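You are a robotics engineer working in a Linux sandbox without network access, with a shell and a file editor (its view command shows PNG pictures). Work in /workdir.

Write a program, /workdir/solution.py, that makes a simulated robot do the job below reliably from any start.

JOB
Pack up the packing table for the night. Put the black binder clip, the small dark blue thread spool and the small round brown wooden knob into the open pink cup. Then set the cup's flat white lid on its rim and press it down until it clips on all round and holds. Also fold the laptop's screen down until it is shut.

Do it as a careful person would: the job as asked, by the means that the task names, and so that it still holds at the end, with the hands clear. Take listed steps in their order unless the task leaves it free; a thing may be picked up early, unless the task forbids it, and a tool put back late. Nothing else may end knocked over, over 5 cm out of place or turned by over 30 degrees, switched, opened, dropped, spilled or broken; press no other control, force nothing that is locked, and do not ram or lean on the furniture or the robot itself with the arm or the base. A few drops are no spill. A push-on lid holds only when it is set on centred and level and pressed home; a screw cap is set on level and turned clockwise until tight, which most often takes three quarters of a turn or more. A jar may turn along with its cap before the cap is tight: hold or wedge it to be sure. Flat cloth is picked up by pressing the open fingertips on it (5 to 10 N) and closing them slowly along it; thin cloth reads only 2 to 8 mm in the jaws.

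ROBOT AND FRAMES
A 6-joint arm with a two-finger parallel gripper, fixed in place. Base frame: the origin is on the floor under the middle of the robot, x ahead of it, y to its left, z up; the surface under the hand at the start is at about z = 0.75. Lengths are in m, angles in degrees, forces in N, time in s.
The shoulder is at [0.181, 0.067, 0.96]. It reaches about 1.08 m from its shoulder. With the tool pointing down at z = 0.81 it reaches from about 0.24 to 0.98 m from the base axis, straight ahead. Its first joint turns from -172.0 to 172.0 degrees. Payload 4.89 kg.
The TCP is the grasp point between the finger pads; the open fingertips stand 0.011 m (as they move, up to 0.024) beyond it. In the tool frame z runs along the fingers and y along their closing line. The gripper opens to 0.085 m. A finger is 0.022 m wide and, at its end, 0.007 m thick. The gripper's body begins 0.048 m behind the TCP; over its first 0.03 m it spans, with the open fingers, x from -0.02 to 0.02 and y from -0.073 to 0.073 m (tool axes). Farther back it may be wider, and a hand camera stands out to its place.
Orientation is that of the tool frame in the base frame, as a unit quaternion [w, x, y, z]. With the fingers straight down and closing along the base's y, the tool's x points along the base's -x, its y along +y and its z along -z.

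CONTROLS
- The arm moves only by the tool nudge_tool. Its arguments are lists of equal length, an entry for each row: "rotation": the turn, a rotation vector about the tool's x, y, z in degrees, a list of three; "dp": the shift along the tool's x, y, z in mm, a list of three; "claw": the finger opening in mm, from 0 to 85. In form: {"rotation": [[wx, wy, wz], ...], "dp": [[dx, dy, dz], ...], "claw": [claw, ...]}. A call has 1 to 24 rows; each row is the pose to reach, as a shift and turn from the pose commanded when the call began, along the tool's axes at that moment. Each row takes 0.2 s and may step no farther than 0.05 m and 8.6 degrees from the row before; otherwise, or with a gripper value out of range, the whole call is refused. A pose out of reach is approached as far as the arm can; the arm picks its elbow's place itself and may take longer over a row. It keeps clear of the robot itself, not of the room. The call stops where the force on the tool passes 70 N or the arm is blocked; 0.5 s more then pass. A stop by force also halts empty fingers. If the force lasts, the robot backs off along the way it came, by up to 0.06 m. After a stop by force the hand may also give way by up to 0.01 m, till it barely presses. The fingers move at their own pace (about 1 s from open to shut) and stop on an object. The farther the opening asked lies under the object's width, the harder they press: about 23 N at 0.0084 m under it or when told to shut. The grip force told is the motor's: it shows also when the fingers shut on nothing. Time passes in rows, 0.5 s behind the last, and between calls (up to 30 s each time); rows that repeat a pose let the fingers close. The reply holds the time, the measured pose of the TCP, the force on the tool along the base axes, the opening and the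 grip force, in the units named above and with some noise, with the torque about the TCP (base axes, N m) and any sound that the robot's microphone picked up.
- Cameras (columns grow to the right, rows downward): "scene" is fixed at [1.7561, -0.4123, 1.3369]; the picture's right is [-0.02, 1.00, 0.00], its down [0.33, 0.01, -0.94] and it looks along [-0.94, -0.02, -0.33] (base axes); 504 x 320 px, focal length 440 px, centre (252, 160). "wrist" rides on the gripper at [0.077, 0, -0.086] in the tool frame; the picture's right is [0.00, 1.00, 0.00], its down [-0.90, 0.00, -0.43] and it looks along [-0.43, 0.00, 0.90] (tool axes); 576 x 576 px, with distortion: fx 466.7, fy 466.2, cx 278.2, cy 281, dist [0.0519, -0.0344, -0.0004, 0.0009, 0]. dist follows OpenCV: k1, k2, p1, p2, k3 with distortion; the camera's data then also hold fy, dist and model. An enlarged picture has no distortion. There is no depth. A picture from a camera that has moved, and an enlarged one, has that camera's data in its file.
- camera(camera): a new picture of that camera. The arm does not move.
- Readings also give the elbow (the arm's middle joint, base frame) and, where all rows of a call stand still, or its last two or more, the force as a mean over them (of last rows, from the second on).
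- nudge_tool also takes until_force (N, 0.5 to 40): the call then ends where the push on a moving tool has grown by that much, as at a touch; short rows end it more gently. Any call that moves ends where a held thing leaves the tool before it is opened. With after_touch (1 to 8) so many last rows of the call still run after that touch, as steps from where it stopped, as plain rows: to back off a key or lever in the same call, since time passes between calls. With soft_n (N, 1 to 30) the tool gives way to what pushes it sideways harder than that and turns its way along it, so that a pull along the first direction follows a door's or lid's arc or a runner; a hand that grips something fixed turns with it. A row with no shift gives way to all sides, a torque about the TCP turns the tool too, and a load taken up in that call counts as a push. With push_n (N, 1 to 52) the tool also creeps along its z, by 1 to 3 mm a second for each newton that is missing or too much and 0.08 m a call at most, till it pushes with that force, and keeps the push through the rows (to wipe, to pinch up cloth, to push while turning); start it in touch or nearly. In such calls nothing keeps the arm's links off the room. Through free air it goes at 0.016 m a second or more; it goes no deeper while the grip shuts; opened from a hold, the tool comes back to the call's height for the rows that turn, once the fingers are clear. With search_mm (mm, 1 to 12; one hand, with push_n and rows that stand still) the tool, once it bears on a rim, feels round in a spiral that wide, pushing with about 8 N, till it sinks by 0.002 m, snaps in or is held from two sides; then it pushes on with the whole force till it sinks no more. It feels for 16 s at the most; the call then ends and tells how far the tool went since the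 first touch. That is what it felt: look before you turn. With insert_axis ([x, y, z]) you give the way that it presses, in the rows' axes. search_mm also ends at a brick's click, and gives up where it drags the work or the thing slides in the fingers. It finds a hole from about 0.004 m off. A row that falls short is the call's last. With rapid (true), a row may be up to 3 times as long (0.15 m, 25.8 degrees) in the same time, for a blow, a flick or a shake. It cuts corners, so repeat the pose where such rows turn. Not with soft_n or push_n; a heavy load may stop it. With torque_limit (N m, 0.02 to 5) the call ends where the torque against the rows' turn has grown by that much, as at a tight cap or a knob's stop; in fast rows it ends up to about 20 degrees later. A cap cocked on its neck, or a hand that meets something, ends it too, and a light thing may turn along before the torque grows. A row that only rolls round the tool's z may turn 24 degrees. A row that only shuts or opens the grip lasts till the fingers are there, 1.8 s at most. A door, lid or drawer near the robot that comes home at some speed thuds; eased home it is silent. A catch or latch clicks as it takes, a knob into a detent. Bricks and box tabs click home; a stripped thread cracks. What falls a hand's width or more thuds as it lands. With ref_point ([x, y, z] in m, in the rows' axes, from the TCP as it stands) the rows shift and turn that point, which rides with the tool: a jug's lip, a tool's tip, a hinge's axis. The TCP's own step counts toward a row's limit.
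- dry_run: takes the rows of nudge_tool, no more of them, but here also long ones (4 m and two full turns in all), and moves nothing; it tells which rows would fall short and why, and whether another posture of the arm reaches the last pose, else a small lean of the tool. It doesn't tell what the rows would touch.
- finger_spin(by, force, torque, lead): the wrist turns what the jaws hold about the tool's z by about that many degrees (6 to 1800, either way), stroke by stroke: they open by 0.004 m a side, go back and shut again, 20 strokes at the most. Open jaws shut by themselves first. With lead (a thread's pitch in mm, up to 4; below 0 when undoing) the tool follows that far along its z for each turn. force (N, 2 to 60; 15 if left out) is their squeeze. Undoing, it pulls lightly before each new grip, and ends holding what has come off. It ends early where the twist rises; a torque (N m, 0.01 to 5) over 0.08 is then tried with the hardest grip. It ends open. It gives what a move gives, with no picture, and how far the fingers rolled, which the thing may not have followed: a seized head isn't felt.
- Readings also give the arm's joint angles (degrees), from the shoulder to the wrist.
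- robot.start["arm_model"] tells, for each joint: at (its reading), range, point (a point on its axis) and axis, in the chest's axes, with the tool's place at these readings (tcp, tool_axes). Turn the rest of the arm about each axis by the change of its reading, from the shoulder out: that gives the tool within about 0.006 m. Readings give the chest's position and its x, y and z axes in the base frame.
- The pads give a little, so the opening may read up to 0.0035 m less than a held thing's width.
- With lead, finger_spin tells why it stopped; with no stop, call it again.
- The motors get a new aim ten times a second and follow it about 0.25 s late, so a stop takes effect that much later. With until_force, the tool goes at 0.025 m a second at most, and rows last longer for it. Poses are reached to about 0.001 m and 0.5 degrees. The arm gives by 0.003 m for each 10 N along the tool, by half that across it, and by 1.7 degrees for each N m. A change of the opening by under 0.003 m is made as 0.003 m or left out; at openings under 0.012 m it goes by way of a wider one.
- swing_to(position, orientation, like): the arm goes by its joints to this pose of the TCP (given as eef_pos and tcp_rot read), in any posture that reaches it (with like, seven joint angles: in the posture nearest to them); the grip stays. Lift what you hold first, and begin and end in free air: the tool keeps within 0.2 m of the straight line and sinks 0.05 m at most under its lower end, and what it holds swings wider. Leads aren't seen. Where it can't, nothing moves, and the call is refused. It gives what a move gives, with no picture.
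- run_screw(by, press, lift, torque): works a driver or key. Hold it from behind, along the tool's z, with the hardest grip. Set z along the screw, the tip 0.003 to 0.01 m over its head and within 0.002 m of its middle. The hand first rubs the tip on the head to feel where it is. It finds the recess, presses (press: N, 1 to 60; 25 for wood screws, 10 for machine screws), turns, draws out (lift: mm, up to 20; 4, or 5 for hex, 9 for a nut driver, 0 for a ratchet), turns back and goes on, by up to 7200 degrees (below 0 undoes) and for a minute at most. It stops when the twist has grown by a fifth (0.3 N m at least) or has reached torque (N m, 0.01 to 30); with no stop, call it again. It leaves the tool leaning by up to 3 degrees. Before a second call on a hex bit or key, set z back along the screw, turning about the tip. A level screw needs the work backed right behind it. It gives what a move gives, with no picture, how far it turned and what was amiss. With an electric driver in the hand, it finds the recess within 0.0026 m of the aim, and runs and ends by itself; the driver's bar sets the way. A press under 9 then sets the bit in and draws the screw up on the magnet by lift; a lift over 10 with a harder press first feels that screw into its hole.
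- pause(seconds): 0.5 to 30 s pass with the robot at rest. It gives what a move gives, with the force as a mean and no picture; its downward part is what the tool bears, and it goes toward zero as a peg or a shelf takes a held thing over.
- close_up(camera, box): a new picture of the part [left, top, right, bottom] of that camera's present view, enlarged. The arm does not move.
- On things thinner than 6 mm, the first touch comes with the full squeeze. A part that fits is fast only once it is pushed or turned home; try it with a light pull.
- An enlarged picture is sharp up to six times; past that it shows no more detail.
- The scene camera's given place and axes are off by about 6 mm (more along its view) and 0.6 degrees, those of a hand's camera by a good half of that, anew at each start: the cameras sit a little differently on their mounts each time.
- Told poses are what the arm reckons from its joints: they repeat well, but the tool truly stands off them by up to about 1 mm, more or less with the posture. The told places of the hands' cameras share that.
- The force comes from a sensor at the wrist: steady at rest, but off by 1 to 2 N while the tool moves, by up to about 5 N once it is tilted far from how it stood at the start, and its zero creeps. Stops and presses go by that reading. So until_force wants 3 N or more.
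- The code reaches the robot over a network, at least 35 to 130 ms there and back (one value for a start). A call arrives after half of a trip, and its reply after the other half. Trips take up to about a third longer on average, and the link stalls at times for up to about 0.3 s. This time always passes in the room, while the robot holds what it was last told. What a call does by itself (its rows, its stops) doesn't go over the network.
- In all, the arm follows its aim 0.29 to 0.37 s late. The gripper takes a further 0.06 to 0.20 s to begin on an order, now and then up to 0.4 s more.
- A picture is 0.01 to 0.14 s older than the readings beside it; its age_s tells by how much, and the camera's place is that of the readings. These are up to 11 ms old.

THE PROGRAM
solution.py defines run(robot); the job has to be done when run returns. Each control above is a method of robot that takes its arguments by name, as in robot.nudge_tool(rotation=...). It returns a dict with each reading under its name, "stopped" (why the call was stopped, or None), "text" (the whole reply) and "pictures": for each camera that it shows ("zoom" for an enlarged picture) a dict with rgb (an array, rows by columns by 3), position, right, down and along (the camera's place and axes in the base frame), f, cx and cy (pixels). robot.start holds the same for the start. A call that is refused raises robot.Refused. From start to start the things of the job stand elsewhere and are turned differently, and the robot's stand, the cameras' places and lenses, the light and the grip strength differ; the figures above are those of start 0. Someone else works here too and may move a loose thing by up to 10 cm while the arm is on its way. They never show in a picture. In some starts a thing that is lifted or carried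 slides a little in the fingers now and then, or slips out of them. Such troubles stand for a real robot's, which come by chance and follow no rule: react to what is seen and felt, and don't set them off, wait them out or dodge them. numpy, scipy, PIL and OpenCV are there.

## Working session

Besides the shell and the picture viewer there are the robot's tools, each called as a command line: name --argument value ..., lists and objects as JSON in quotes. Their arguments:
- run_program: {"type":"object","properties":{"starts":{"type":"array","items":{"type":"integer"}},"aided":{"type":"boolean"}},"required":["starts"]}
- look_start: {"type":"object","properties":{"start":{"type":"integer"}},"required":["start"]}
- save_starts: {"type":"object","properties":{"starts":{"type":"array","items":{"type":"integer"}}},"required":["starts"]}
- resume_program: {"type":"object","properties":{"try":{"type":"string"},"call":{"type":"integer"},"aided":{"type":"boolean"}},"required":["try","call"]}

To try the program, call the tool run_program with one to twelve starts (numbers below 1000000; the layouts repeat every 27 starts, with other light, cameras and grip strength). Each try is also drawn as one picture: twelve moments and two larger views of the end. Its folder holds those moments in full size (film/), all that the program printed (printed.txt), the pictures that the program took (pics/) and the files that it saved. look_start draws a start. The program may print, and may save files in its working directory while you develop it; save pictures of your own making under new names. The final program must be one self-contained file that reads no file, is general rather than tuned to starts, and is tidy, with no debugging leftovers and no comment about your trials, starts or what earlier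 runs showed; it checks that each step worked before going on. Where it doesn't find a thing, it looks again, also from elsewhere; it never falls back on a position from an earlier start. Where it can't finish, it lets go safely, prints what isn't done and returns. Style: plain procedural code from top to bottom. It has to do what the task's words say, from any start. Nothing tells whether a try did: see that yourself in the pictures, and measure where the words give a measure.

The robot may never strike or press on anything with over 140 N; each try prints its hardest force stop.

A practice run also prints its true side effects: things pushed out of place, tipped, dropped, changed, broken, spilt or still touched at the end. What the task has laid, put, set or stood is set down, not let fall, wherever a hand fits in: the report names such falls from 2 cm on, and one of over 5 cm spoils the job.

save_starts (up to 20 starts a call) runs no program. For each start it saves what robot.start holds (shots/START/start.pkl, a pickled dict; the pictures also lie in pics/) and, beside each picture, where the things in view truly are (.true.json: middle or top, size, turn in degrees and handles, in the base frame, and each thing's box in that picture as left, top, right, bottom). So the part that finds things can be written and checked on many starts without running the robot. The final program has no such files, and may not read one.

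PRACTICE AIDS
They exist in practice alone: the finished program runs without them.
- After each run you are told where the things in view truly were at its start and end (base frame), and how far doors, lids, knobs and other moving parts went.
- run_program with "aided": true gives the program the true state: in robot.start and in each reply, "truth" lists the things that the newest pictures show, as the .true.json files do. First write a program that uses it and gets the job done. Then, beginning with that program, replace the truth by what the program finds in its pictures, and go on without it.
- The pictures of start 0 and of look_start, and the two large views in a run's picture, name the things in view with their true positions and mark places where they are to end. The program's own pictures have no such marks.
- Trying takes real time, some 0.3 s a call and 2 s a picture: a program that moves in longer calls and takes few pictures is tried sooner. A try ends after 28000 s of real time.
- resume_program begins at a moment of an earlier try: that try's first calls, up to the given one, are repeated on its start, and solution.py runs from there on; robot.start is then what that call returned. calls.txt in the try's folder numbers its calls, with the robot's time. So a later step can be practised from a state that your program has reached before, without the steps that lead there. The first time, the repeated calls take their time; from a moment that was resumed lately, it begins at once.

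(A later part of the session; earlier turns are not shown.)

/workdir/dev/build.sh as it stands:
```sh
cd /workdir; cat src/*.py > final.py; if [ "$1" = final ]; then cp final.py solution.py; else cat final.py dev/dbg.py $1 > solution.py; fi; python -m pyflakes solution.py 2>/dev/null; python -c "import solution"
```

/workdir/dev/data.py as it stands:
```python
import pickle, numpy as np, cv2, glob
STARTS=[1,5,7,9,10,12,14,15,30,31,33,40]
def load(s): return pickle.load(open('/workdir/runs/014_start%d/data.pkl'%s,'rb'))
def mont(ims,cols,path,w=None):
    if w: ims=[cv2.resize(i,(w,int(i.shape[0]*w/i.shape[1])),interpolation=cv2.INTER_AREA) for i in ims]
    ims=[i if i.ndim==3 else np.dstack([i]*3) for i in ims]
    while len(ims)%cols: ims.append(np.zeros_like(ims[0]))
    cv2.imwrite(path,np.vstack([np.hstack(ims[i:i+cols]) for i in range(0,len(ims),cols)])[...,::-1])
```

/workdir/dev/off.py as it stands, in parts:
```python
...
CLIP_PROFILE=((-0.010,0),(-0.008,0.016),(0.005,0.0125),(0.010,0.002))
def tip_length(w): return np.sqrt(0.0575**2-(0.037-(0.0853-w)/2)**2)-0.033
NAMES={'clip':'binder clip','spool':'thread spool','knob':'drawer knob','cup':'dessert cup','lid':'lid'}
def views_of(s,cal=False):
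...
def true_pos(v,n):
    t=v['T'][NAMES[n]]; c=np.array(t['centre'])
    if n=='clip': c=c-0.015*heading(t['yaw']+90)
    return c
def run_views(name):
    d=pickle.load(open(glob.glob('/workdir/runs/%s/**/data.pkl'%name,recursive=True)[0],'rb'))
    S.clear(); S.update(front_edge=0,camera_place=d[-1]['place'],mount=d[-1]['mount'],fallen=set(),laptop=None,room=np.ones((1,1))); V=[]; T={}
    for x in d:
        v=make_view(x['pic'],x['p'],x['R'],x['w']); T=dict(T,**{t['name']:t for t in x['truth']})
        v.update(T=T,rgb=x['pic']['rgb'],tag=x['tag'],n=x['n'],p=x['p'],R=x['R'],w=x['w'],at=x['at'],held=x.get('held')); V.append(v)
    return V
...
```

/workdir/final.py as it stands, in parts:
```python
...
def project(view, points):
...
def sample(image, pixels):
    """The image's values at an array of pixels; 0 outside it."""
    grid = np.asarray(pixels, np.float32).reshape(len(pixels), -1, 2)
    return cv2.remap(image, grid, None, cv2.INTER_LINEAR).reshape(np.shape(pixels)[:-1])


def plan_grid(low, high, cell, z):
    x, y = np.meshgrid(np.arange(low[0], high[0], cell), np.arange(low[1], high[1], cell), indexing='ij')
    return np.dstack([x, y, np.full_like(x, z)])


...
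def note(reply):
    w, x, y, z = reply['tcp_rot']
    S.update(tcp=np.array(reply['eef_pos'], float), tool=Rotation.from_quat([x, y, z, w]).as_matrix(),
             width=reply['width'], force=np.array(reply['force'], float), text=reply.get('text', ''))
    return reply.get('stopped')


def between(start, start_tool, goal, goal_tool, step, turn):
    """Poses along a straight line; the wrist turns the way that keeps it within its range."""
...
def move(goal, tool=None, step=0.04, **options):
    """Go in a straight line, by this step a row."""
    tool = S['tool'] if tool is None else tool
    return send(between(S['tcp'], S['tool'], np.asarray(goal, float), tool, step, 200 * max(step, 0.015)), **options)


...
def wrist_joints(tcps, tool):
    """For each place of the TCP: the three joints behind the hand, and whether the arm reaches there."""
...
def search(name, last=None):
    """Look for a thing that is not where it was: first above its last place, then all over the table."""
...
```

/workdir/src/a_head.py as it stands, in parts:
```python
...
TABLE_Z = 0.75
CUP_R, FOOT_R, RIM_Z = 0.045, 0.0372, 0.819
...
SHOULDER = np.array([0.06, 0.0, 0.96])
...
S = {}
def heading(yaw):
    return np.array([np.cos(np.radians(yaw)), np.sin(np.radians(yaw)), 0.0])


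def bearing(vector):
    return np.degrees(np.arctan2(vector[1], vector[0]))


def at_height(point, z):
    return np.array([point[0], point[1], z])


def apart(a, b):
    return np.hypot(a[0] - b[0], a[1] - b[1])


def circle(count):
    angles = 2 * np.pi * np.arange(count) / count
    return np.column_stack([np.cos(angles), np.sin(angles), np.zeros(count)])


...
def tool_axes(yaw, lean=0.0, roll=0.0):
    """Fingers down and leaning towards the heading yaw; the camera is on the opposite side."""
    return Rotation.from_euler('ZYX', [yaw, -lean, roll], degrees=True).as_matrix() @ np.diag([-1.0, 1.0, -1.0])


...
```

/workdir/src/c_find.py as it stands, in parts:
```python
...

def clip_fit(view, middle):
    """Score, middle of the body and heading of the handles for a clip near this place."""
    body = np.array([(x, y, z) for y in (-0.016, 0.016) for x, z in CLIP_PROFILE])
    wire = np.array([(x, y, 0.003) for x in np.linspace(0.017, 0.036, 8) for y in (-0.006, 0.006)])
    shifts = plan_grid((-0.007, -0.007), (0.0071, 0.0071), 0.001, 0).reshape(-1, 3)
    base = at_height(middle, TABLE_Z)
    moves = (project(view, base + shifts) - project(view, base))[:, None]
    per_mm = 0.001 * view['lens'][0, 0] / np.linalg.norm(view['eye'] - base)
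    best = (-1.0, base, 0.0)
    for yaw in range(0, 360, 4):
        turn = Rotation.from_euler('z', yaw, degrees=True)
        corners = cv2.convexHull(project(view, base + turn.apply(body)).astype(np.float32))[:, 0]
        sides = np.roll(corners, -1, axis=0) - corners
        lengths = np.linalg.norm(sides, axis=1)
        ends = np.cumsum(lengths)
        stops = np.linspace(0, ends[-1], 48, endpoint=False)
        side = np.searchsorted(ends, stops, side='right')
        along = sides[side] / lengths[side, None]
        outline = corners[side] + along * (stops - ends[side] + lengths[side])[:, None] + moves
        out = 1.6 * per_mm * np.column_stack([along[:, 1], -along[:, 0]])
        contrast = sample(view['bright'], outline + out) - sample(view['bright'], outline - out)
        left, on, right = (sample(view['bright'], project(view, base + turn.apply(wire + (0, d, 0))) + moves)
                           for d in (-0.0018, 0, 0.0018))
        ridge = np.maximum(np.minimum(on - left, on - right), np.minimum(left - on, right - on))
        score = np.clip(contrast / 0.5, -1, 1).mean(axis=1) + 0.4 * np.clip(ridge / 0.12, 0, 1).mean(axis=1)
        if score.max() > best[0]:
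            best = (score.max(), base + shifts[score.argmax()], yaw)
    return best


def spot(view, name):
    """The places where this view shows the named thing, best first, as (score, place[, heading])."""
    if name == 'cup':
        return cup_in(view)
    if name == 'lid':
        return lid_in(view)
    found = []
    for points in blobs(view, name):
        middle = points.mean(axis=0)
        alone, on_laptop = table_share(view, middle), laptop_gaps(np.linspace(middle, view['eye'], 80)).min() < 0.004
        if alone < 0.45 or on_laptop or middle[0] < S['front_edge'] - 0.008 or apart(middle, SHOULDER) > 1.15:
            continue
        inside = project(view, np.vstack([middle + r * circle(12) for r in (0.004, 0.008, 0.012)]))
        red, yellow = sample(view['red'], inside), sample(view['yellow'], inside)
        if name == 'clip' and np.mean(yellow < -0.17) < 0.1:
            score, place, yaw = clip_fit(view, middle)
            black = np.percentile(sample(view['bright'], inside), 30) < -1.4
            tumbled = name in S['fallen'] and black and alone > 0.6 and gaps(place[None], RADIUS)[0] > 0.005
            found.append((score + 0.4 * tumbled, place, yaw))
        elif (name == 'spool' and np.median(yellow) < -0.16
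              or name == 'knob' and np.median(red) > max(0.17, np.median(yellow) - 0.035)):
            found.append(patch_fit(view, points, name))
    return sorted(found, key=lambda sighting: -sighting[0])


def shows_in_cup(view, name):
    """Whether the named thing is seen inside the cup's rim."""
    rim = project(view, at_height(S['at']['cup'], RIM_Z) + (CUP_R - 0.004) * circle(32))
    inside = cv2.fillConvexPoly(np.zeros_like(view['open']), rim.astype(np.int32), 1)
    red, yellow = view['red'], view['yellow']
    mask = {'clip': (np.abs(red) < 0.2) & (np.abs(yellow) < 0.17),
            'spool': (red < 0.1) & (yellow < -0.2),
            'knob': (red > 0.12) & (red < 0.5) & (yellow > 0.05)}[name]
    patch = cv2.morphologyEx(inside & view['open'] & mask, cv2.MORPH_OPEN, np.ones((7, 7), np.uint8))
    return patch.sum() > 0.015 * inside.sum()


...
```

View /tmp/m.png

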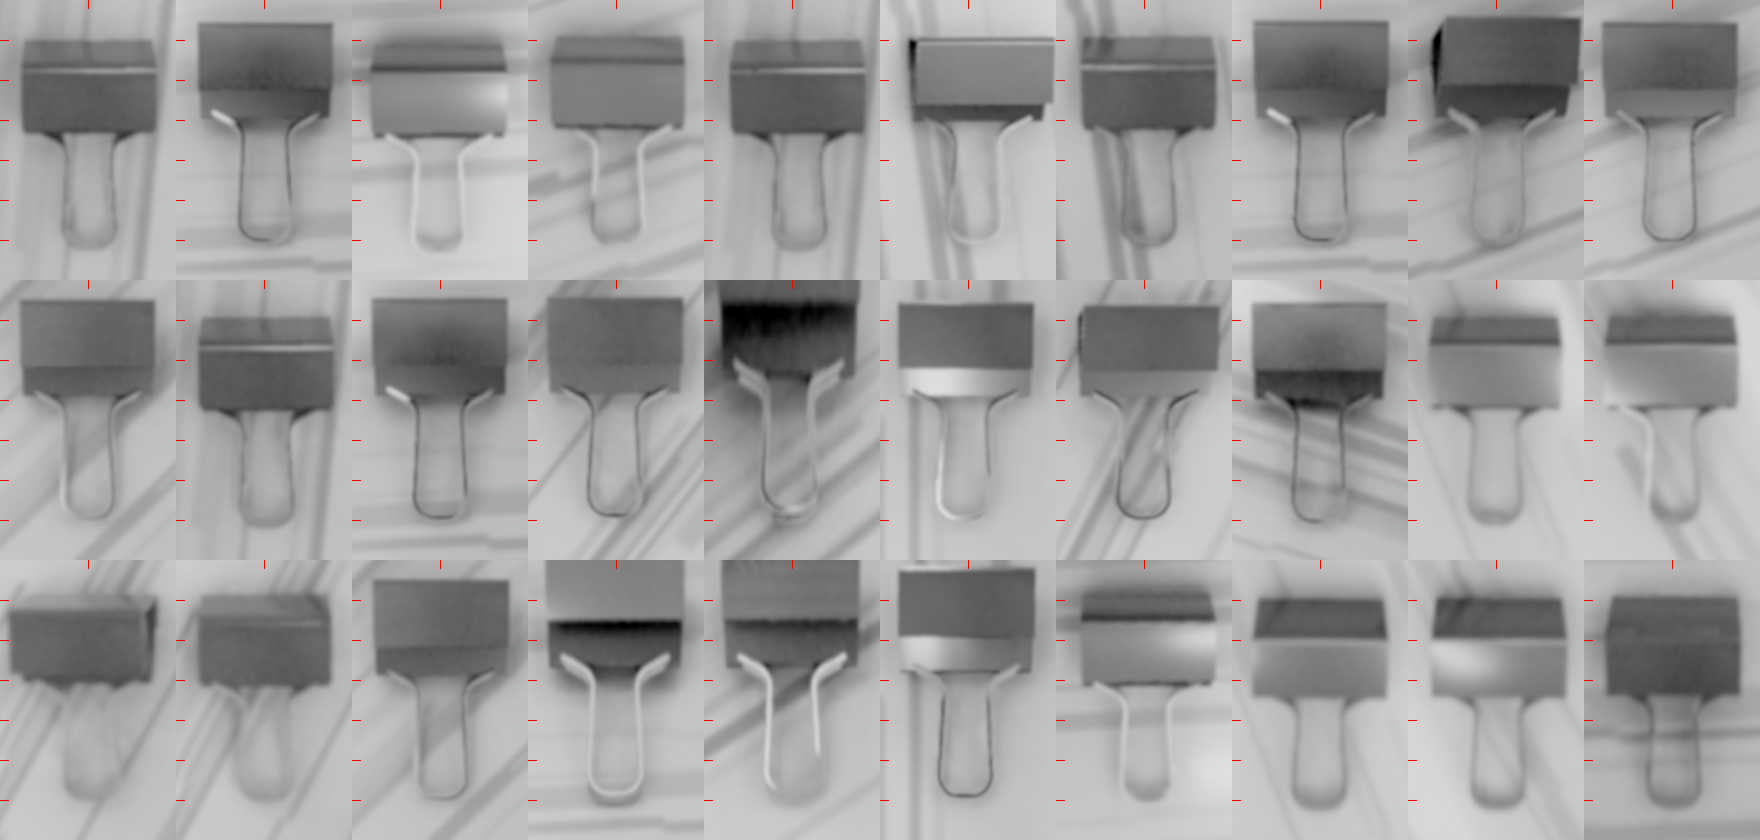

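```bash
cd /workdir && python - <<'EOF'
p='/workdir/src/c_find.py'; s=open(p).read()
a=s.index("def clip_fit("); b=s.index("def spot(")
s=s[:a]+'''def hull_marks(pixels, count):
    """Evenly spaced marks on the outline round these pixels, and the way outward at each."""
    corners = cv2.convexHull(np.float32(pixels))[:, 0]
    sides = np.roll(corners, -1, axis=0) - corners
    lengths = np.linalg.norm(sides, axis=1)
    ends = np.cumsum(lengths)
    stops = np.linspace(0, ends[-1], count, endpoint=False)
    side = np.searchsorted(ends, stops, side='right')
    along = sides[side] / lengths[side, None]
    return corners[side] + along * (stops - ends[side] + lengths[side])[:, None], along[:, ::-1] * [1, -1]


def clip_fit(view, middle):
    """Score, middle of the body and heading of the handles for a clip near this place."""
    body = np.array([(x, y, z) for x, z in CLIP_PROFILE for y in (-0.016, 0.016)])
    wire = np.array([(x, side * (0.0052 + 0.035 * x), 0.002) for x in np.linspace(0.016, 0.035, 7) for side in (-1, 1)]
                    + [(0.0402, y, 0.002) for y in (-0.0025, -0.001, 0.001, 0.0025)])
    across = 0.0018 * np.where(wire[:, :1] < 0.04, [0, 1, 0], [1, 0, 0])
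    shifts = plan_grid((-0.007, -0.007), (0.0071, 0.0071), 0.001, 0).reshape(-1, 3)
    base = at_height(middle, TABLE_Z)
    moves = (project(view, base + shifts) - project(view, base))[:, None]
    gap = 0.0016 * view['lens'][0, 0] / np.linalg.norm(view['eye'] - base)
    best = (-1.0, base, 0.0)
    for yaw in range(0, 360, 3):
        turn = Rotation.from_euler('z', yaw, degrees=True)
        left, on, right = (sample(view['bright'], project(view, base + turn.apply(wire + k * across)) + moves)
                           for k in (-1, 0, 1))
        ridge = np.maximum(np.minimum(on - left, on - right), np.minimum(left - on, right - on))
        # Glare can make the slope in front as light as the table: the outline is tried without it, too.
        for corners, worth in ((body, 1), (body[:-2], 0.9)):
            outline, out = hull_marks(project(view, base + turn.apply(corners)), 48)
            inner, outer = (sample(view['bright'], outline + moves + k * gap * out) for k in (-1, 1))
            score = (worth * np.clip((outer - inner) / 0.5, -1, 1).mean(axis=1)
                     + 0.4 * np.clip(ridge / 0.12, 0, 1).mean(axis=1))
            if score.max() > best[0]:
                best = (score.max(), base + shifts[score.argmax()], yaw)
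    return best


'''+s[b:]
open(p,'w').write(s)
EOF
cd dev; cat > t44.py <<'EOF'
import os
from off import *
from multiprocessing import Pool
R=pickle.load(open('/tmp/clipviews.pkl','rb'))
def one(i):
    cv2.setNumThreads(1)
    run,st,v=R[i]; S.update(st,fallen=set(),at=dict(v['at'])); tp=true_pos(v,'clip'); t=v['T']['binder clip']
    t0=time.process_time(); ss=spot(v,'clip'); near=[s for s in ss if apart(s[1],tp)<0.025]; far=[s[0] for s in ss if apart(s[1],tp)>=0.025]
    d=np.linalg.norm(v['eye']-tp)
    if not near: return run,v['n'],d,0,0,0,t.get('tilt',0),max(far+[0]),time.process_time()-t0
    return run,v['n'],d,near[0][0],1000*apart(near[0][1],tp),abs((near[0][2]-t['yaw']-90+180)%360-180),t.get('tilt',0),max(far+[0]),time.process_time()-t0
with Pool(2) as p: O=p.map(one,range(len(R)))
for lo,hi in((0,.3),(.3,1)):
    o=np.array([x[2:] for x in O if lo<x[2]<=hi and x[6]<10]); h=o[o[:,1]>0.76]
    print(len(o),'hit',len(h),'score p5 %.2f'%np.percentile(o[:,1],5),'err med %.1f p95 %.1f max %.1f'%(np.median(h[:,2]),np.percentile(h[:,2],95),h[:,2].max()),'flip',(h[:,3]>90).sum(),'yaw max',np.minimum(h[:,3],180-h[:,3]).max(),'false max %.2f'%o[:,5].max(),'cpu %.2f'%o[:,6].mean())
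for x in O:
    if x[3]<0.85 or x[4]>3.5 or x[5]>5: print('%s:%d d %.2f score %.2f err %.1f yaw %.0f tilt %d'%x[:7])
EOF
python t44.py
```

```text
47 hit 47 score p5 0.95 err med 1.7 p95 4.2 max 5.6 flip 1 yaw max 3.0 false max 0.72 cpu 0.34
91 hit 74 score p5 0.66 err med 1.8 p95 3.7 max 5.4 flip 9 yaw max 4.0 false max 0.64 cpu 0.31
015_start1:6 d 0.64 score 0.68 err 1.8 yaw 3 tilt 0
015_start12:42 d 0.37 score 0.00 err 0.0 yaw 0 tilt 97
015_start12:45 d 0.38 score 0.00 err 0.0 yaw 0 tilt 97
015_start12:48 d 0.55 score 0.00 err 0.0 yaw 0 tilt 97
015_start12:51 d 0.40 score 0.00 err 0.0 yaw 0 tilt 97
015_start12:54 d 0.47 score 0.00 err 0.0 yaw 0 tilt 97
015_start12:60 d 0.56 score 0.00 err 0.0 yaw 0 tilt 97
015_start6:3 d 0.54 score 0.63 err 3.5 yaw 0 tilt 0
015_start6:53 d 0.22 score 0.94 err 5.6 yaw 0 tilt 0
016_start0:27 d 0.23 score 1.01 err 3.5 yaw 1 tilt 0
016_start1:6 d 0.64 score 0.66 err 0.1 yaw 0 tilt 0
016_start4:9 d 0.59 score 0.97 err 2.0 yaw 179 tilt 0
017_start1:6 d 0.64 score 0.73 err 2.8 yaw 0 tilt 0
019_start1:6 d 0.64 score 0.68 err 1.9 yaw 3 tilt 0
019_start13:6 d 0.66 score 0.74 err 2.4 yaw 2 tilt 0
020_start1:6 d 0.64 score 0.70 err 1.7 yaw 0 tilt 0
020_start29:6 d 0.59 score 0.97 err 2.8 yaw 177 tilt 0
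020_start29:9 d 0.65 score 1.02 err 3.7 yaw 180 tilt 0
020_start35:28 d 0.23 score 1.00 err 3.9 yaw 1 tilt 0
020_start35:89 d 0.23 score 1.00 err 1.2 yaw 179 tilt 0
020_start4:9 d 0.59 score 0.96 err 2.2 yaw 179 tilt 0
020_start4:36 d 0.37 score 0.87 err 19.0 yaw 1 tilt 97
020_start4:39 d 0.21 score 0.89 err 17.4 yaw 1 tilt 97
024_start12:42 d 0.24 score 1.11 err 4.3 yaw 0 tilt 0
024_start29:3 d 0.56 score 1.17 err 4.0 yaw 0 tilt 0
024_start29:6 d 0.60 score 0.97 err 2.3 yaw 177 tilt 0
024_start33:3 d 0.54 score 0.59 err 3.7 yaw 3 tilt 0
024_start35:36 d 0.41 score 0.71 err 0.8 yaw 178 tilt 0
024_start35:42 d 0.55 score 0.84 err 1.2 yaw 1 tilt 0
024_start35:45 d 0.44 score 0.72 err 1.0 yaw 178 tilt 0
024_start35:48 d 0.51 score 0.74 err 1.2 yaw 1 tilt 0
024_start36:3 d 0.54 score 0.84 err 1.7 yaw 1 tilt 0
024_start36:27 d 0.23 score 0.98 err 4.4 yaw 1 tilt 0
024_start4:9 d 0.59 score 0.98 err 3.0 yaw 179 tilt 0
028_start1:6 d 0.64 score 0.76 err 0.8 yaw 0 tilt 0
028_start33:3 d 0.54 score 0.61 err 2.8 yaw 3 tilt 0
030_start1:6 d 0.64 score 0.73 err 2.1 yaw 3 tilt 0
031_start27:3 d 0.59 score 1.06 err 3.7 yaw 1 tilt 0
031_start28:6 d 0.63 score 0.63 err 1.8 yaw 0 tilt 0
031_start30:41 d 0.22 score 1.05 err 3.6 yaw 1 tilt 0
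031_start31:9 d 0.61 score 0.98 err 1.6 yaw 179 tilt 0
031_start37:3 d 0.56 score 0.96 err 5.4 yaw 0 tilt 0
031_start37:6 d 0.61 score 0.67 err 1.6 yaw 3 tilt 0
031_start38:3 d 0.55 score 0.99 err 0.2 yaw 178 tilt 0
031_start38:6 d 0.62 score 0.89 err 4.0 yaw 178 tilt 0
034_start1:6 d 0.64 score 0.67 err 2.3 yaw 3 tilt 0
```

```bash
cd /workdir/dev && cat > t45.py <<'EOF'
"""collect views into the cup"""
import os
from off import *
from multiprocessing import Pool
def one(run):
    cv2.setNumThreads(1)
    try: V=run_views(run)
    except Exception: return []
    out=[]
    for v in V:
        if v['tag']!='close_look' or 'cup' not in v['at'] or 'dessert cup' not in v['T']: continue
        c=np.array(v['T']['dessert cup']['centre'])
        if apart(v['p'],c)>0.03 or v['p'][2]<0.92 or v['p'][2]>0.97: continue
        out.append((run,v))
    return out
runs=[os.path.basename(r) for r in sorted(glob.glob('/workdir/runs/0[123]*')) if os.path.basename(r)[:3]>='016' and glob.glob(r+'/**/data.pkl',recursive=True)]
with Pool(2) as p: R=sum(p.map(one,runs,1),[])
pickle.dump(R,open('/tmp/cupviews.pkl','wb')); print(len(R))
EOF
python t45.py; cat > t46.py <<'EOF'
from off import *
R=pickle.load(open('/tmp/cupviews.pkl','rb')); ims=[]
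for run,v in R:
    c=np.array(v['T']['dessert cup']['centre']); S['at']={'cup':at_height(c,TABLE_Z)}
    res=[]
    for n in ('clip','spool','knob'):
        t=v['T'].get(NAMES[n]); inside=t is not None and apart(t['centre'],c)<0.04 and t['centre'][2]<0.82
        res.append((int(inside),int(shows_in_cup(v,n))))
    bad=any(a!=b for a,b in res)
    only=res[1][0]==0 and res[2][0]==0
    if bad: print(run,v['n'],res)
    if bad or (only and len(sys.argv)>1):
        px=project(v,at_height(c,RIM_Z-0.02)); im=cv2.getRectSubPix(np.clip(255*(v['rgb']/255.)**0.7,0,255).astype(np.uint8),(240,240),tuple(map(float,px)))
        cv2.putText(im,'%s:%d'%(run[:3]+run[9:],v['n']),(3,15),0,0.5,(255,255,0),1); cv2.putText(im,' '.join('%d%d'%r for r in res),(3,232),0,0.5,(255,255,0),1); ims.append(im)
ims=ims[:40]
while len(ims)%8: ims.append(0*ims[0])
cv2.imwrite('/tmp/m.png',np.vstack([np.hstack(ims[i:i+8]) for i in range(0,len(ims),8)])[...,::-1])
EOF
python t46.py all
```

```text
89
016_start12 74 [(1, 0), (1, 1), (0, 0)]
016_start4 85 [(1, 0), (1, 1), (1, 1)]
020_start1 79 [(1, 0), (1, 1), (1, 1)]
024_start12 78 [(1, 0), (1, 1), (0, 0)]
024_start12 120 [(1, 0), (1, 1), (1, 1)]
024_start29 81 [(1, 0), (1, 1), (1, 1)]
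024_start4 91 [(1, 0), (1, 1), (1, 1)]
031_start38 51 [(1, 0), (0, 0), (0, 0)]
```

View /tmp/m.png

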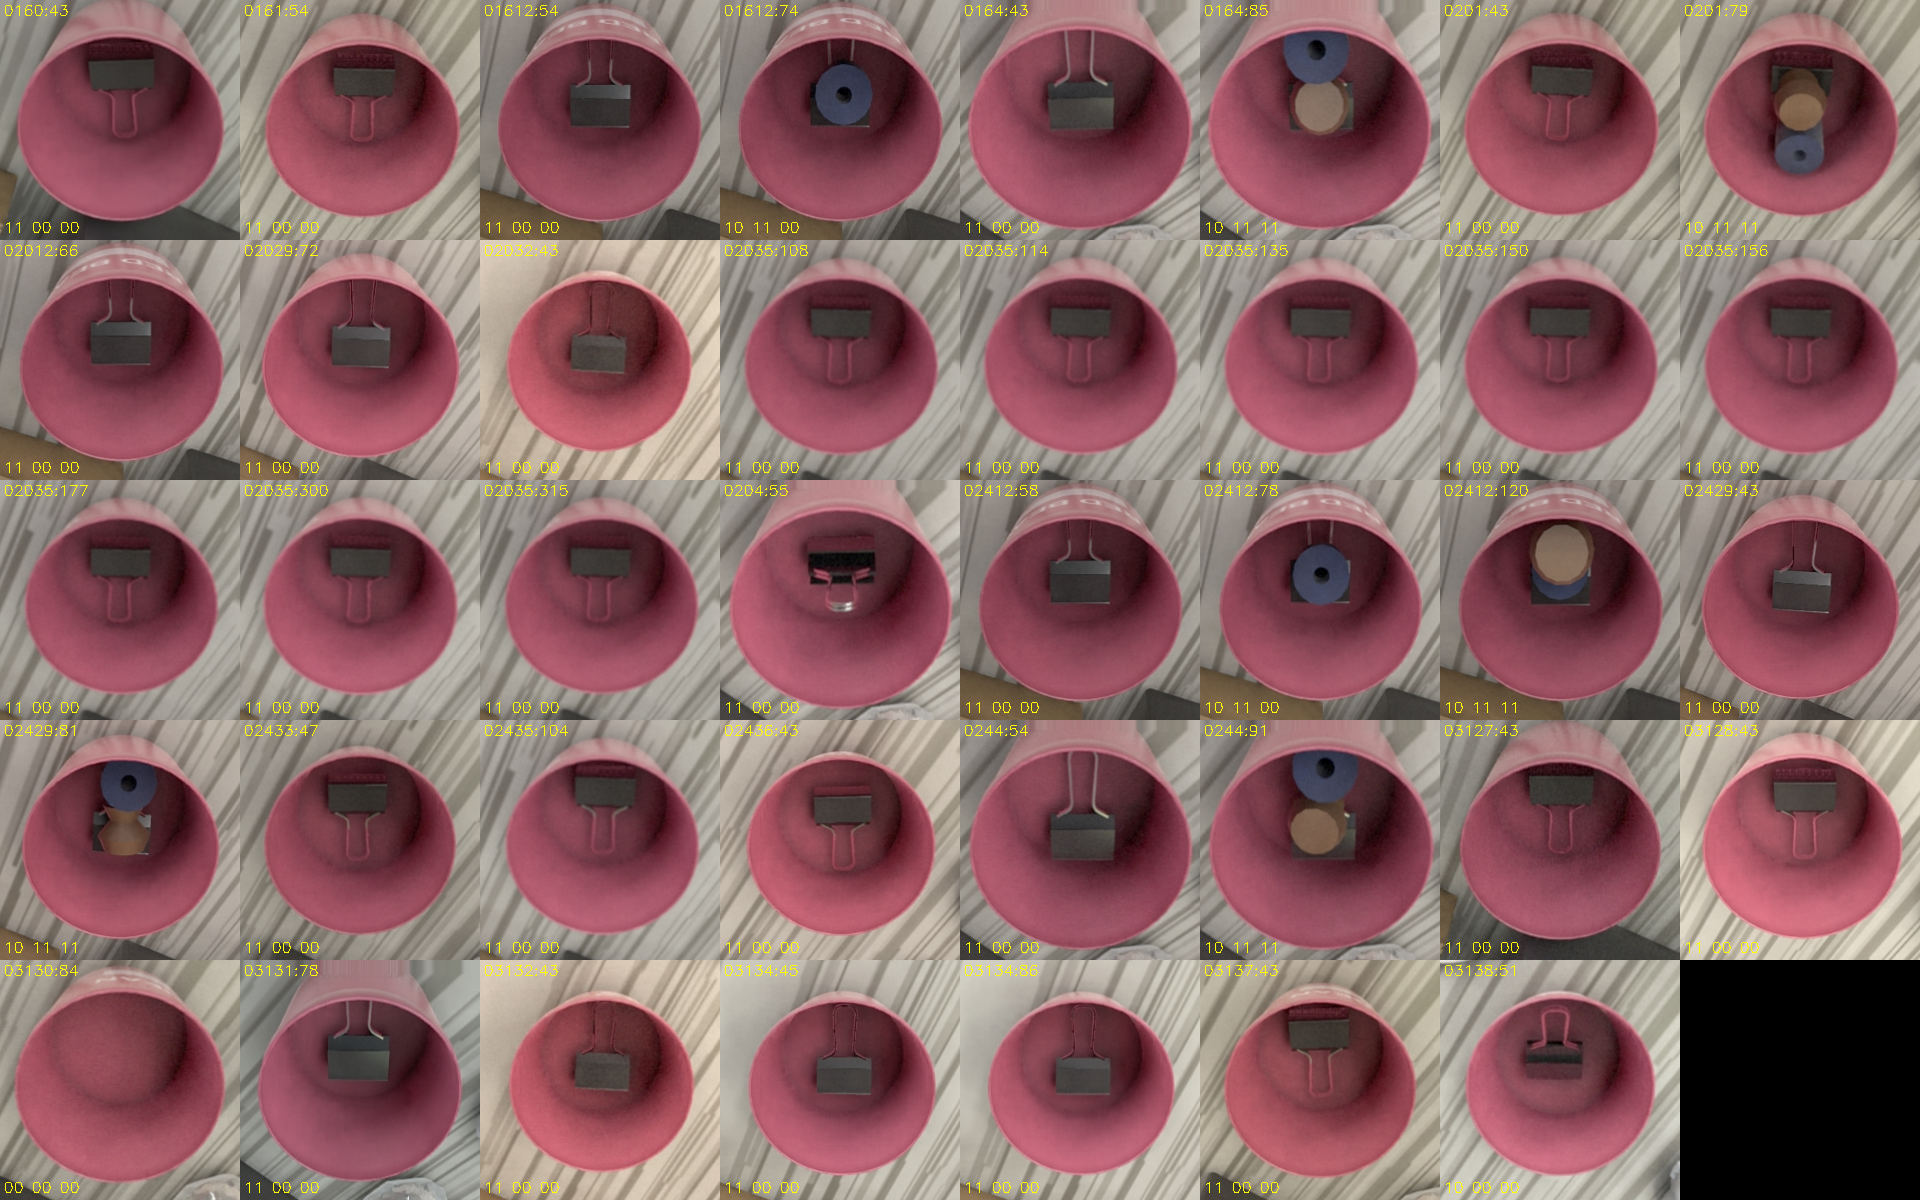

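```bash
cd /workdir && python - <<'EOF'
p='/workdir/src/c_find.py'; s=open(p).read()
s=s.replace("mask = {'clip': (np.abs(red) < 0.2) & (np.abs(yellow) < 0.17),","mask = {'clip': (red < 0.33) & (np.abs(yellow) < 0.17),")
s=s.replace("'spool': (red < 0.1) & (yellow < -0.2),","'spool': (red < 0.1) & (yellow < -0.18),")
s=s.replace("cv2.MORPH_OPEN, np.ones((7, 7), np.uint8))\n    return patch.sum() > 0.015 * inside.sum()","cv2.MORPH_OPEN, np.ones((5, 5), np.uint8))\n    return patch.sum() > 0.012 * inside.sum()")
open(p,'w').write(s)
EOF
cd dev; python t46.py; python - <<'EOF'
import pickle,glob
d=pickle.load(open(glob.glob('/workdir/shots/0/start.pkl')[0],'rb'))
print(d.keys()); 
import pprint; pprint.pprint(d['arm_model'],width=200)
EOF
cat /workdir/runs/032_start30/printed.txt | cut -c1-600 | head -40; ls /workdir/dev
```

```text
016_start12 74 [(1, 0), (1, 1), (0, 0)]
024_start12 78 [(1, 0), (1, 1), (0, 0)]
dict_keys(['stopped', 'text', 'time', 'eef_pos', 'tcp_rot', 'force', 'ft_torque', 'width', 'finger_force', 'joint angles', 'elbow', 'chest position', 'chest axes', 'pictures', 'arm_model'])
{'at': [-60.83, 0.57, 0.0, 93.66, 94.27, 89.98, -60.85],
 'axis': [[0.0, 0.0, 1.0], [0.8731, 0.4875, 0.0], [0.0, 0.0, 0.0], [0.8731, 0.4875, 0.0], [-0.8731, -0.4875, 0.0], [-0.4875, 0.8731, -0.0007], [0.0006, -0.0004, -1.0]],
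 'point': [[0.06, 0.0, 0.0], [0.1805, 0.0673, 0.0], [0.1805, 0.0673, 0.0], [0.0682, -0.0003, 0.425], [0.2587, -0.3416, 0.3961], [0.3696, -0.2797, 0.3961], [0.4184, -0.3671, 0.2962]],
 'range': [[-170.0, 170.0], [-95.0, 112.0], [0.0, 0.0], [2.0, 164.0], [-66.0, 273.0], [-170.0, 170.0], [-175.0, 175.0]],
 'slides': [False, False, False, False, False, False, False],
 'tcp': [0.4185, -0.3671, 0.1541],
 'tool_axes': [[-1.0, -0.0003, -0.0006], [-0.0003, 1.0, -0.0004], [0.0006, -0.0004, -1.0]]}
[ 0.3329 -0.012   0.8526]
20 20 ['stopped', 'text', 'would fall short', 'truth', 'pictures'] would fall short: row 1, 2, 3, 4 (row 1: the arm would meet the robot's body; short by 0.042 m and 10.0 degrees; another posture of the arm reaches the last pose)
10 20 ['stopped', 'text', 'would fall short', 'truth', 'pictures'] would fall short: row 2, 3, 4 (row 2: the arm would meet the robot's body; short by 0.006 m and 0.0 degrees; another posture of the arm reaches the last pose)
0 20 ['stopped', 'text', 'every row is in reach', 'truth', 'pictures'] every row is in reach
-10 20 ['stopped', 'text', 'every row is in reach', 'truth', 'pictures'] every row is in reach
None
time: 50.4
eef_pos: [0.3329, -0.012, 0.8526]
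tcp_rot: [0.086, -0.174, 0.981, 0.015]
force: [0.6, -0.1, 0.8]
ft_torque: [0.0, 0.09, 0.0]
width: 0.0584
finger_force: 0.2
joint angles: [-41.3, -30.0, 0.0, 158.8, 133.7, 81.2, -61.0]
elbow: [-0.0951, 0.1452, 1.3281]
out of reach, approached as far as the arm can: row 1 (row 1: the arm would meet the robot's body; short by 0.005 m and 0.0 degrees)
joints allow a turn about the tool's z of: [230.0, -110.0]
chest position: [0.0, -0.0001, 0.9601]
chest axes: [[1.0, 0.0, 0.0], [0.0, 1.0, 0.0], [0.0, 0.0, 1.0]]
t 50.4 cpu 0 calls 1 pics 0
build.sh
data.py
dbg.py
e1.py
e10.py
e11.py
e12.py
e13.py
e2.py
e3.py
e4.py
e5.py
e6.py
e7.py
e8.py
e9.py
lib.py
mkstate.py
mont.py
mounts.pkl
mounts8.pkl
off.py
state.py
t1.py
t10.py
t11.py
t12.py
t13.py
t14.py
t15.py
t16.py
t17.py
t18.py
t19.py
t2.py
t20.py
t21.py
t22.py
t23.py
t24.py
t25.py
t26.py
t27.py
t28.py
t29.py
t3.py
t30.py
t31.py
t32.py
t33.py
t34.py
t35.py
t36.py
t37.py
t4.py
t40.py
t41.py
t42.py
t43.py
t44.py
t45.py
t46.py
t5.py
t6.py
t7.py
t8.py
t9.py
v1.py
v2.py
v3.py
v4.py
x_lap.py
x_lean.py
x_lid.py
x_nud.py
x_rel.py
x_rel2.py
x_step.py
```

```bash
cd /workdir && cat > dev/x_reach.py <<'EOF'
def _run(robot):
    S.clear()
    S.update(robot=robot, claw=85.0, mount=np.zeros(8), at={}, fallen=set(), laptop=None, room=np.ones((1, 1)))
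    note(robot.start)
    move(np.array([0.45,-0.15,1.1]), tool_axes(-20,0))
    rng=np.random.default_rng(int(1e4*abs(robot.start['eef_pos'][1]))); out=[]
    for k in range(700):
        r=rng.uniform(0.2,0.46); az=rng.uniform(-65,25); z=rng.uniform(0.775,1.0) if k%4 else rng.uniform(1.0,1.25)
        p=at_height(SHOULDER+r*heading(az),z); yaw=rng.uniform(-165,75); lean=rng.uniform(-20,40)
        tool=tool_axes(yaw,lean); far=at_height(SHOULDER+0.55*heading(az),z)
        rows=between(S['tcp'],S['tool'],far,tool,0.1,40)+between(far,tool,p,tool,0.1,40)
        rep=robot._r.dry_run(rotation=[Rotation.from_matrix(S['tool'].T@a).as_rotvec(degrees=True).tolist() for _,a in rows],
            dp=[(1000*S['tool'].T@(q-S['tcp'])).tolist() for q,_ in rows],claw=[85.0]*len(rows))
        out.append((p,yaw,lean,len(rows),rep['text']))
    pickle.dump(out,open('reach.pkl','wb'))
EOF
sh dev/build.sh dev/x_reach.py; python - <<'EOF'
import json,glob,numpy as np
for s in range(16):
    T={}
    for f in glob.glob('/workdir/shots/%d/pics/*.true.json'%s):
        d=json.load(open(f)); d=d if isinstance(d,list) else d.get('things',d)
        for t in d: T[t['name']]=t
    print(s,*['%s %s'%(n[-5:],np.round(T[n]['centre'][:2],2)) for n in ('binder clip','thread spool','drawer knob','dessert cup','lid') if n in T])
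EOF
```

```text
0  clip [ 0.38 -0.23] spool [ 0.48 -0.16]  knob [ 0.52 -0.73] t cup [ 0.51 -0.85]
1  clip [ 0.5  -0.08] spool [ 0.48 -0.47]  knob [ 0.32 -0.89] t cup [ 0.53 -0.8 ]
2  clip [ 0.42 -0.09] spool [ 0.36 -0.22]  knob [ 0.38 -0.86] t cup [ 0.48 -0.82]
3  clip [ 0.33 -0.01] spool [ 0.45 -0.46]  knob [ 0.41 -0.88] t cup [ 0.55 -0.79]
4  clip [ 0.48 -0.17] spool [ 0.37 -0.46]  knob [ 0.54 -0.72] t cup [ 0.56 -0.84]
5  clip [ 0.59 -0.12] spool [ 0.44 -0.42]  knob [ 0.35 -0.62] t cup [ 0.46 -0.76] lid [ 0.47 -0.63]
6  clip [0.34 0.05] spool [ 0.5  -0.09]  knob [ 0.4  -0.74] t cup [ 0.52 -0.75]
7  clip [0.36 0.13] spool [ 0.45 -0.23]  knob [ 0.34 -0.62] t cup [ 0.41 -0.77] lid [ 0.42 -0.63]
8  clip [0.43 0.08] spool [ 0.54 -0.22]  knob [ 0.51 -0.68] t cup [ 0.5 -0.8]
9  clip [ 0.39 -0.  ] spool [ 0.48 -0.13]  knob [ 0.31 -0.68] t cup [ 0.54 -0.72]
10  clip [ 0.47 -0.11] spool [ 0.53 -0.26]  knob [ 0.41 -0.72] t cup [ 0.58 -0.74]
11  clip [ 0.42 -0.04] spool [ 0.51 -0.11]  knob [ 0.31 -0.66] t cup [ 0.53 -0.68] lid [ 0.42 -0.63]
12  clip [ 0.41 -0.09] spool [ 0.53 -0.15]  knob [ 0.28 -0.95] t cup [ 0.4  -0.89]
13  clip [ 0.52 -0.01] spool [ 0.56 -0.18]  knob [ 0.39 -0.8 ] t cup [ 0.55 -0.83]
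14  clip [0.46 0.05] spool [ 0.31 -0.22]  knob [ 0.52 -0.68] t cup [ 0.46 -0.82]
15  clip [0.39 0.04] spool [ 0.51 -0.04]  knob [ 0.26 -0.8 ] t cup [ 0.44 -0.76] lid [ 0.37 -0.63]
```

run_program --starts '[0,1]' --aided true

```text
start 0: the program ran to its end; ended at 91 s after 701 calls; force stops 0; side effects: none; picture: runs/035_start0/film.png
truly, at the start (base frame, m): binder clip middle [0.376, -0.229, 0.758], turned -110.0 degrees; dessert cup middle [0.513, -0.846, 0.785], turned 92.0 degrees; thread spool middle [0.485, -0.159, 0.765], turned 65.0 degrees; drawer knob middle [0.52, -0.728, 0.762], turned 84.0 degrees; laptop lid middle [0.557, -0.437, 0.853], turned to 128.0 degrees (shut 0.0, open 135.0)
truly, at the end (base frame, m): binder clip middle [0.376, -0.229, 0.758], turned -110.0 degrees; dessert cup middle [0.513, -0.846, 0.785], turned 92.0 degrees; thread spool middle [0.485, -0.159, 0.765], turned 65.0 degrees; drawer knob middle [0.52, -0.728, 0.762], turned 84.0 degrees; laptop lid middle [0.557, -0.437, 0.853], turned to 128.0 degrees (shut 0.0, open 135.0); swing tag middle [0.65, -0.14, 0.75], turned -85.0 degrees; swing tag middle [0.65, -0.078, 0.75], turned -91.0 degrees; swing tag middle [0.65, -0.016, 0.75], turned -92.0 degrees; snap press lever middle [0.801, 0.12, 1.1], turned to -0.0 degrees (shut 0.0, open 55.0)
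truly, parts that move: laptop lid turns from 0 (shut) to 135 (open) degrees: 128 at the start, 128 to 128 on the way, 128 at the end; snap press lever turns from 0 (shut) to 55 (open) degrees: -0 at the start, -0 to -0 on the way, -0 at the end
t 1.9 cpu 2 calls 1 pics 0

start 1: the program ran to its end; ended at 96 s after 701 calls; force stops 0; side effects: none; picture: runs/035_start1/film.png
truly, at the start (base frame, m): binder clip middle [0.504, -0.077, 0.758], turned -174.0 degrees; dessert cup middle [0.532, -0.802, 0.785], turned 97.0 degrees; thread spool middle [0.476, -0.469, 0.765], turned -106.0 degrees; drawer knob middle [0.324, -0.892, 0.762], turned 29.0 degrees; laptop lid middle [0.557, -0.487, 0.853], turned to 128.0 degrees (shut 0.0, open 135.0)
truly, at the end (base frame, m): binder clip middle [0.504, -0.077, 0.758], turned -174.0 degrees; dessert cup middle [0.532, -0.802, 0.785], turned 97.0 degrees; thread spool middle [0.476, -0.469, 0.765], turned -106.0 degrees; drawer knob middle [0.324, -0.892, 0.762], turned 29.0 degrees; laptop lid middle [0.557, -0.487, 0.853], turned to 128.0 degrees (shut 0.0, open 135.0); swing tag middle [0.65, -0.128, 0.75], turned -91.0 degrees; swing tag middle [0.65, -0.19, 0.75], turned -85.0 degrees; swing tag middle [0.65, -0.066, 0.75], turned -92.0 degrees; snap press lever middle [0.801, 0.07, 1.1], turned to -0.0 degrees (shut 0.0, open 55.0); snap stud middle [0.663, 0.043, 0.755], turned 180.0 degrees
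truly, parts that move: laptop lid turns from 0 (shut) to 135 (open) degrees: 128 at the start, 128 to 128 on the way, 128 at the end; snap press lever turns from 0 (shut) to 55 (open) degrees: -0 at the start, -0 to -0 on the way, -0 at the end
t 2.6 cpu 2 calls 1 pics 0
```

```bash
cd /workdir/dev && cat > t47.py <<'EOF'
from off import *
import re, collections
import matplotlib; matplotlib.use('Agg')
EOF
cat > t47.py <<'EOF'
from off import *
import re, collections
D=sum([pickle.load(open(f,'rb')) for f in glob.glob('/workdir/runs/035*/**/reach.pkl',recursive=True)],[])
X=[]; why=collections.Counter()
for p,yaw,lean,n,text in D:
    m=re.search(r'would fall short: row ([\d, ]+)\((.*)',text); bad=0
    if m:
        rows=[int(x) for x in re.findall(r'\d+',m.group(1))]; bad=n in rows
        w=re.sub(r'row \d+: ','',m.group(2)).split(';')[0]
        if bad: why[w]+=1; bad=1 if 'body' in w else 2
        else: why['mid '+w]+=1
    tool=tool_axes(yaw,lean); J,ok=wrist_joints(p[None],tool); J=J[0]
    cam=p+tool@[0.08,0,-0.1]
    X.append([bad,np.linalg.norm(J[2]-SHOULDER),apart(J[0],SHOULDER),apart(p,SHOULDER),apart(cam,SHOULDER),p[2],J[0][2],yaw-bearing(p-SHOULDER),lean,ok[0],(J[2]-SHOULDER)[2],apart(J[2],SHOULDER),apart(J[1],SHOULDER),bearing(p-SHOULDER)])
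X=np.array(X); print(why); np.save('/tmp/X.npy',X)
names='bad inner outer_r tcp_r cam_r z outer_z relyaw lean ok inner_z inner_r mid_r az'.split()
ims=[]
for a,b in ((1,2),(11,10),(2,6),(4,5),(3,2),(12,2)):
    im=np.full((500,600,3),255,np.uint8); lo=X[:,[a,b]].min(0); hi=X[:,[a,b]].max(0)
    for x in X:
        q=(x[[a,b]]-lo)/(hi-lo); cv2.circle(im,(int(30+550*q[0]),int(470-440*q[1])),3,[(0,160,0),(0,0,255),(255,0,0)][int(x[0])],-1 if x[9] else 1)
    cv2.putText(im,'%s %.2f..%.2f / %s %.2f..%.2f'%(names[a],lo[0],hi[0],names[b],lo[1],hi[1]),(5,15),0,0.55,(0,0,0),1); ims.append(im)
cv2.imwrite('/tmp/m.png',np.vstack([np.hstack(ims[:3]),np.hstack(ims[3:])]))
EOF
python t47.py
```

```text
Counter({"the arm would meet the robot's body": 173, "the arm can't take that pose from this posture": 3})
```

View /tmp/m.png

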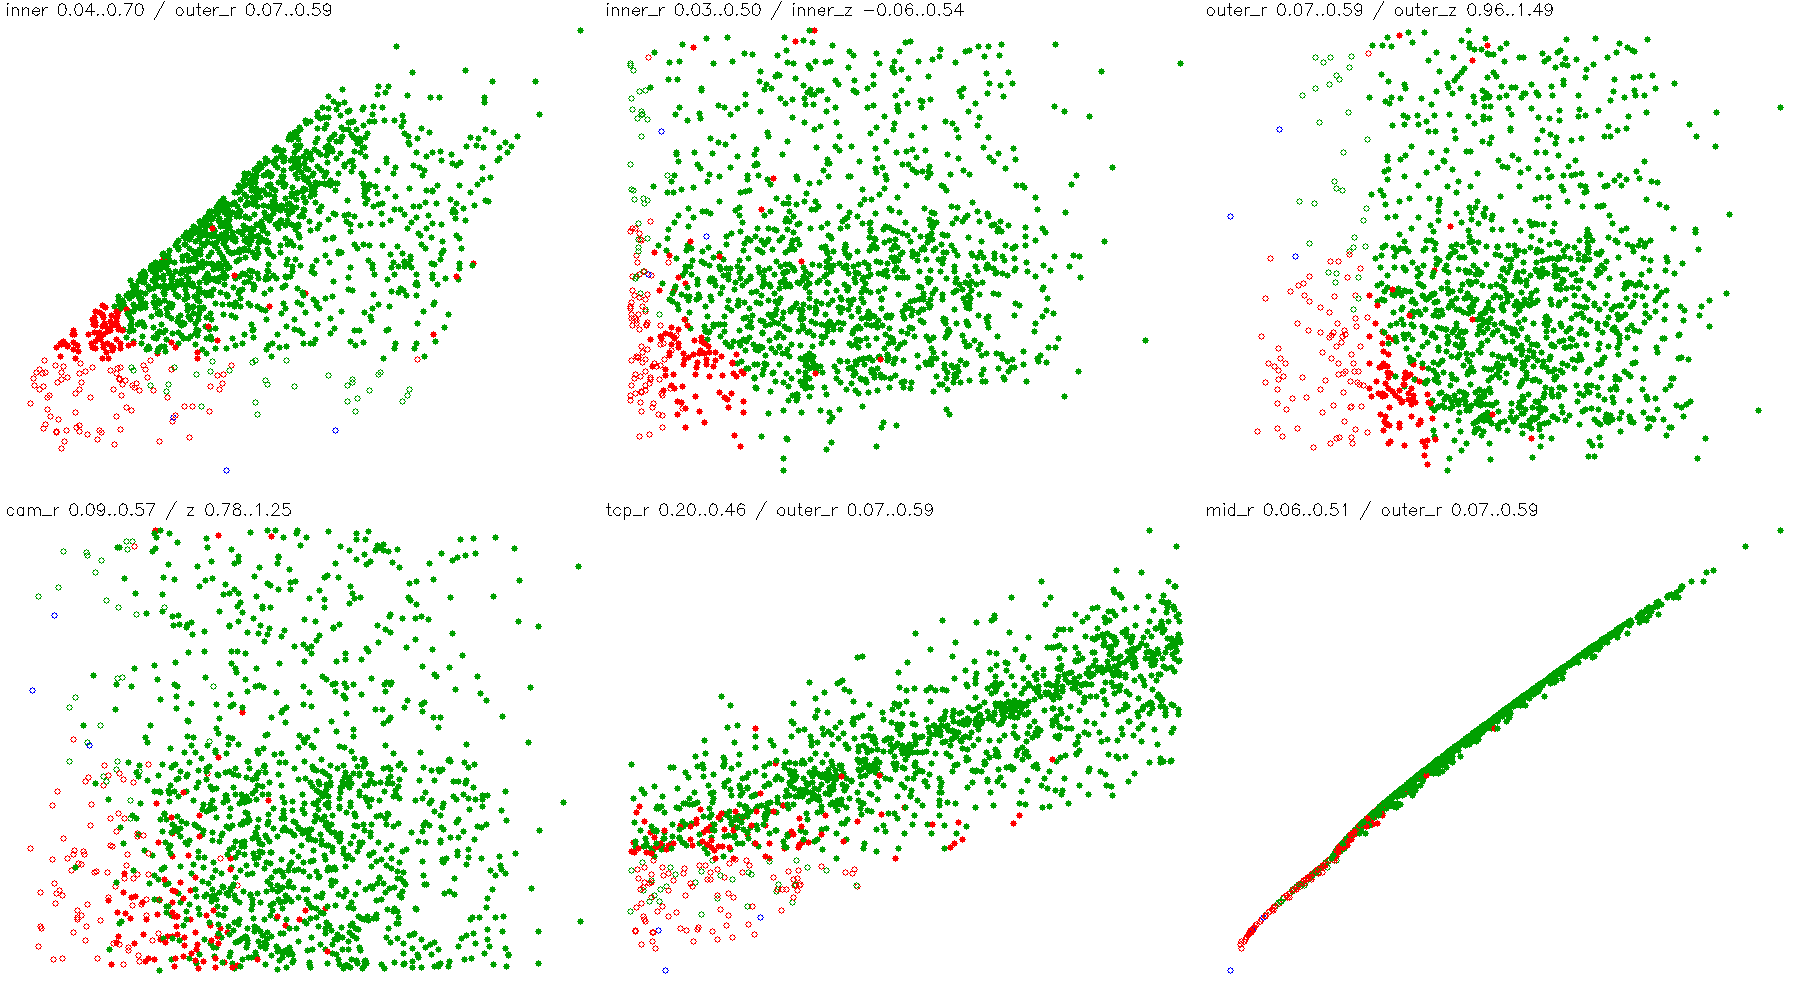

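```bash
cd /workdir/dev && python - <<'EOF'
import numpy as np
np.set_printoptions(precision=3,suppress=True,linewidth=200)
X=np.load('/tmp/X.npy'); print('bad inner outer_r tcp_r cam_r z outer_z relyaw lean ok inner_z inner_r mid_r az')
for a,b in ((0.16,0.2),(0.165,0.21),(0.17,0.22)):
    ok=(X[:,1]>a)&(X[:,2]>b); print(a,b,'bad but ok',((X[:,0]>0)&ok).sum(),'good but not',((X[:,0]==0)&~ok).sum())
print(X[(X[:,0]>0)&(X[:,1]>0.165)&(X[:,2]>0.21)])
EOF
```

```text
bad inner outer_r tcp_r cam_r z outer_z relyaw lean ok inner_z inner_r mid_r az
0.16 0.2 bad but ok 17 good but not 46
0.165 0.21 bad but ok 13 good but not 66
0.17 0.22 bad but ok 10 good but not 104
[[  1.      0.212   0.219   0.201   0.227   0.899   1.121  87.735  22.983   1.      0.196   0.08    0.156 -40.247]
 [  1.      0.33    0.263   0.205   0.253   1.004   1.202  98.035  35.158   1.      0.297   0.143   0.196 -47.293]
 [  1.      0.575   0.313   0.269   0.253   1.244   1.472 -63.363 -19.472   1.      0.543   0.188   0.231 -62.116]
 [  1.      0.373   0.277   0.261   0.274   1.053   1.255  82.472  33.428   1.      0.34    0.154   0.204 -59.541]
 [  1.      0.217   0.214   0.247   0.214   0.922   1.127  59.854  31.988   1.      0.205   0.073   0.153 -58.576]
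 [  1.      0.526   0.229   0.276   0.198   1.25    1.485  32.817  14.018   1.      0.519   0.086   0.159 -43.153]
 [  1.      0.167   0.219   0.215   0.223   0.852   1.073  79.03   24.259   1.      0.147   0.079   0.155 -10.615]
 [  1.      0.261   0.355   0.259   0.348   0.795   0.999 128.636  32.493   1.      0.092   0.244   0.278 -62.464]
 [  1.      0.203   0.318   0.4     0.329   0.839   1.029  47.571  38.186   1.      0.073   0.189   0.232 -64.846]
 [  1.      0.554   0.299   0.3     0.299   1.243   1.455  78.092  28.89    1.      0.526   0.172   0.218 -40.16 ]
 [  1.      0.287   0.299   0.318   0.297   0.958   1.143  68.92   39.918   1.      0.226   0.177   0.222 -55.664]
 [  1.      0.257   0.239   0.228   0.237   0.942   1.148  78.78   31.448   1.      0.233   0.108   0.172 -64.97 ]
 [  1.      0.267   0.222   0.239   0.223   0.966   1.178  67.706  28.616   1.      0.254   0.084   0.158 -61.169]]
```

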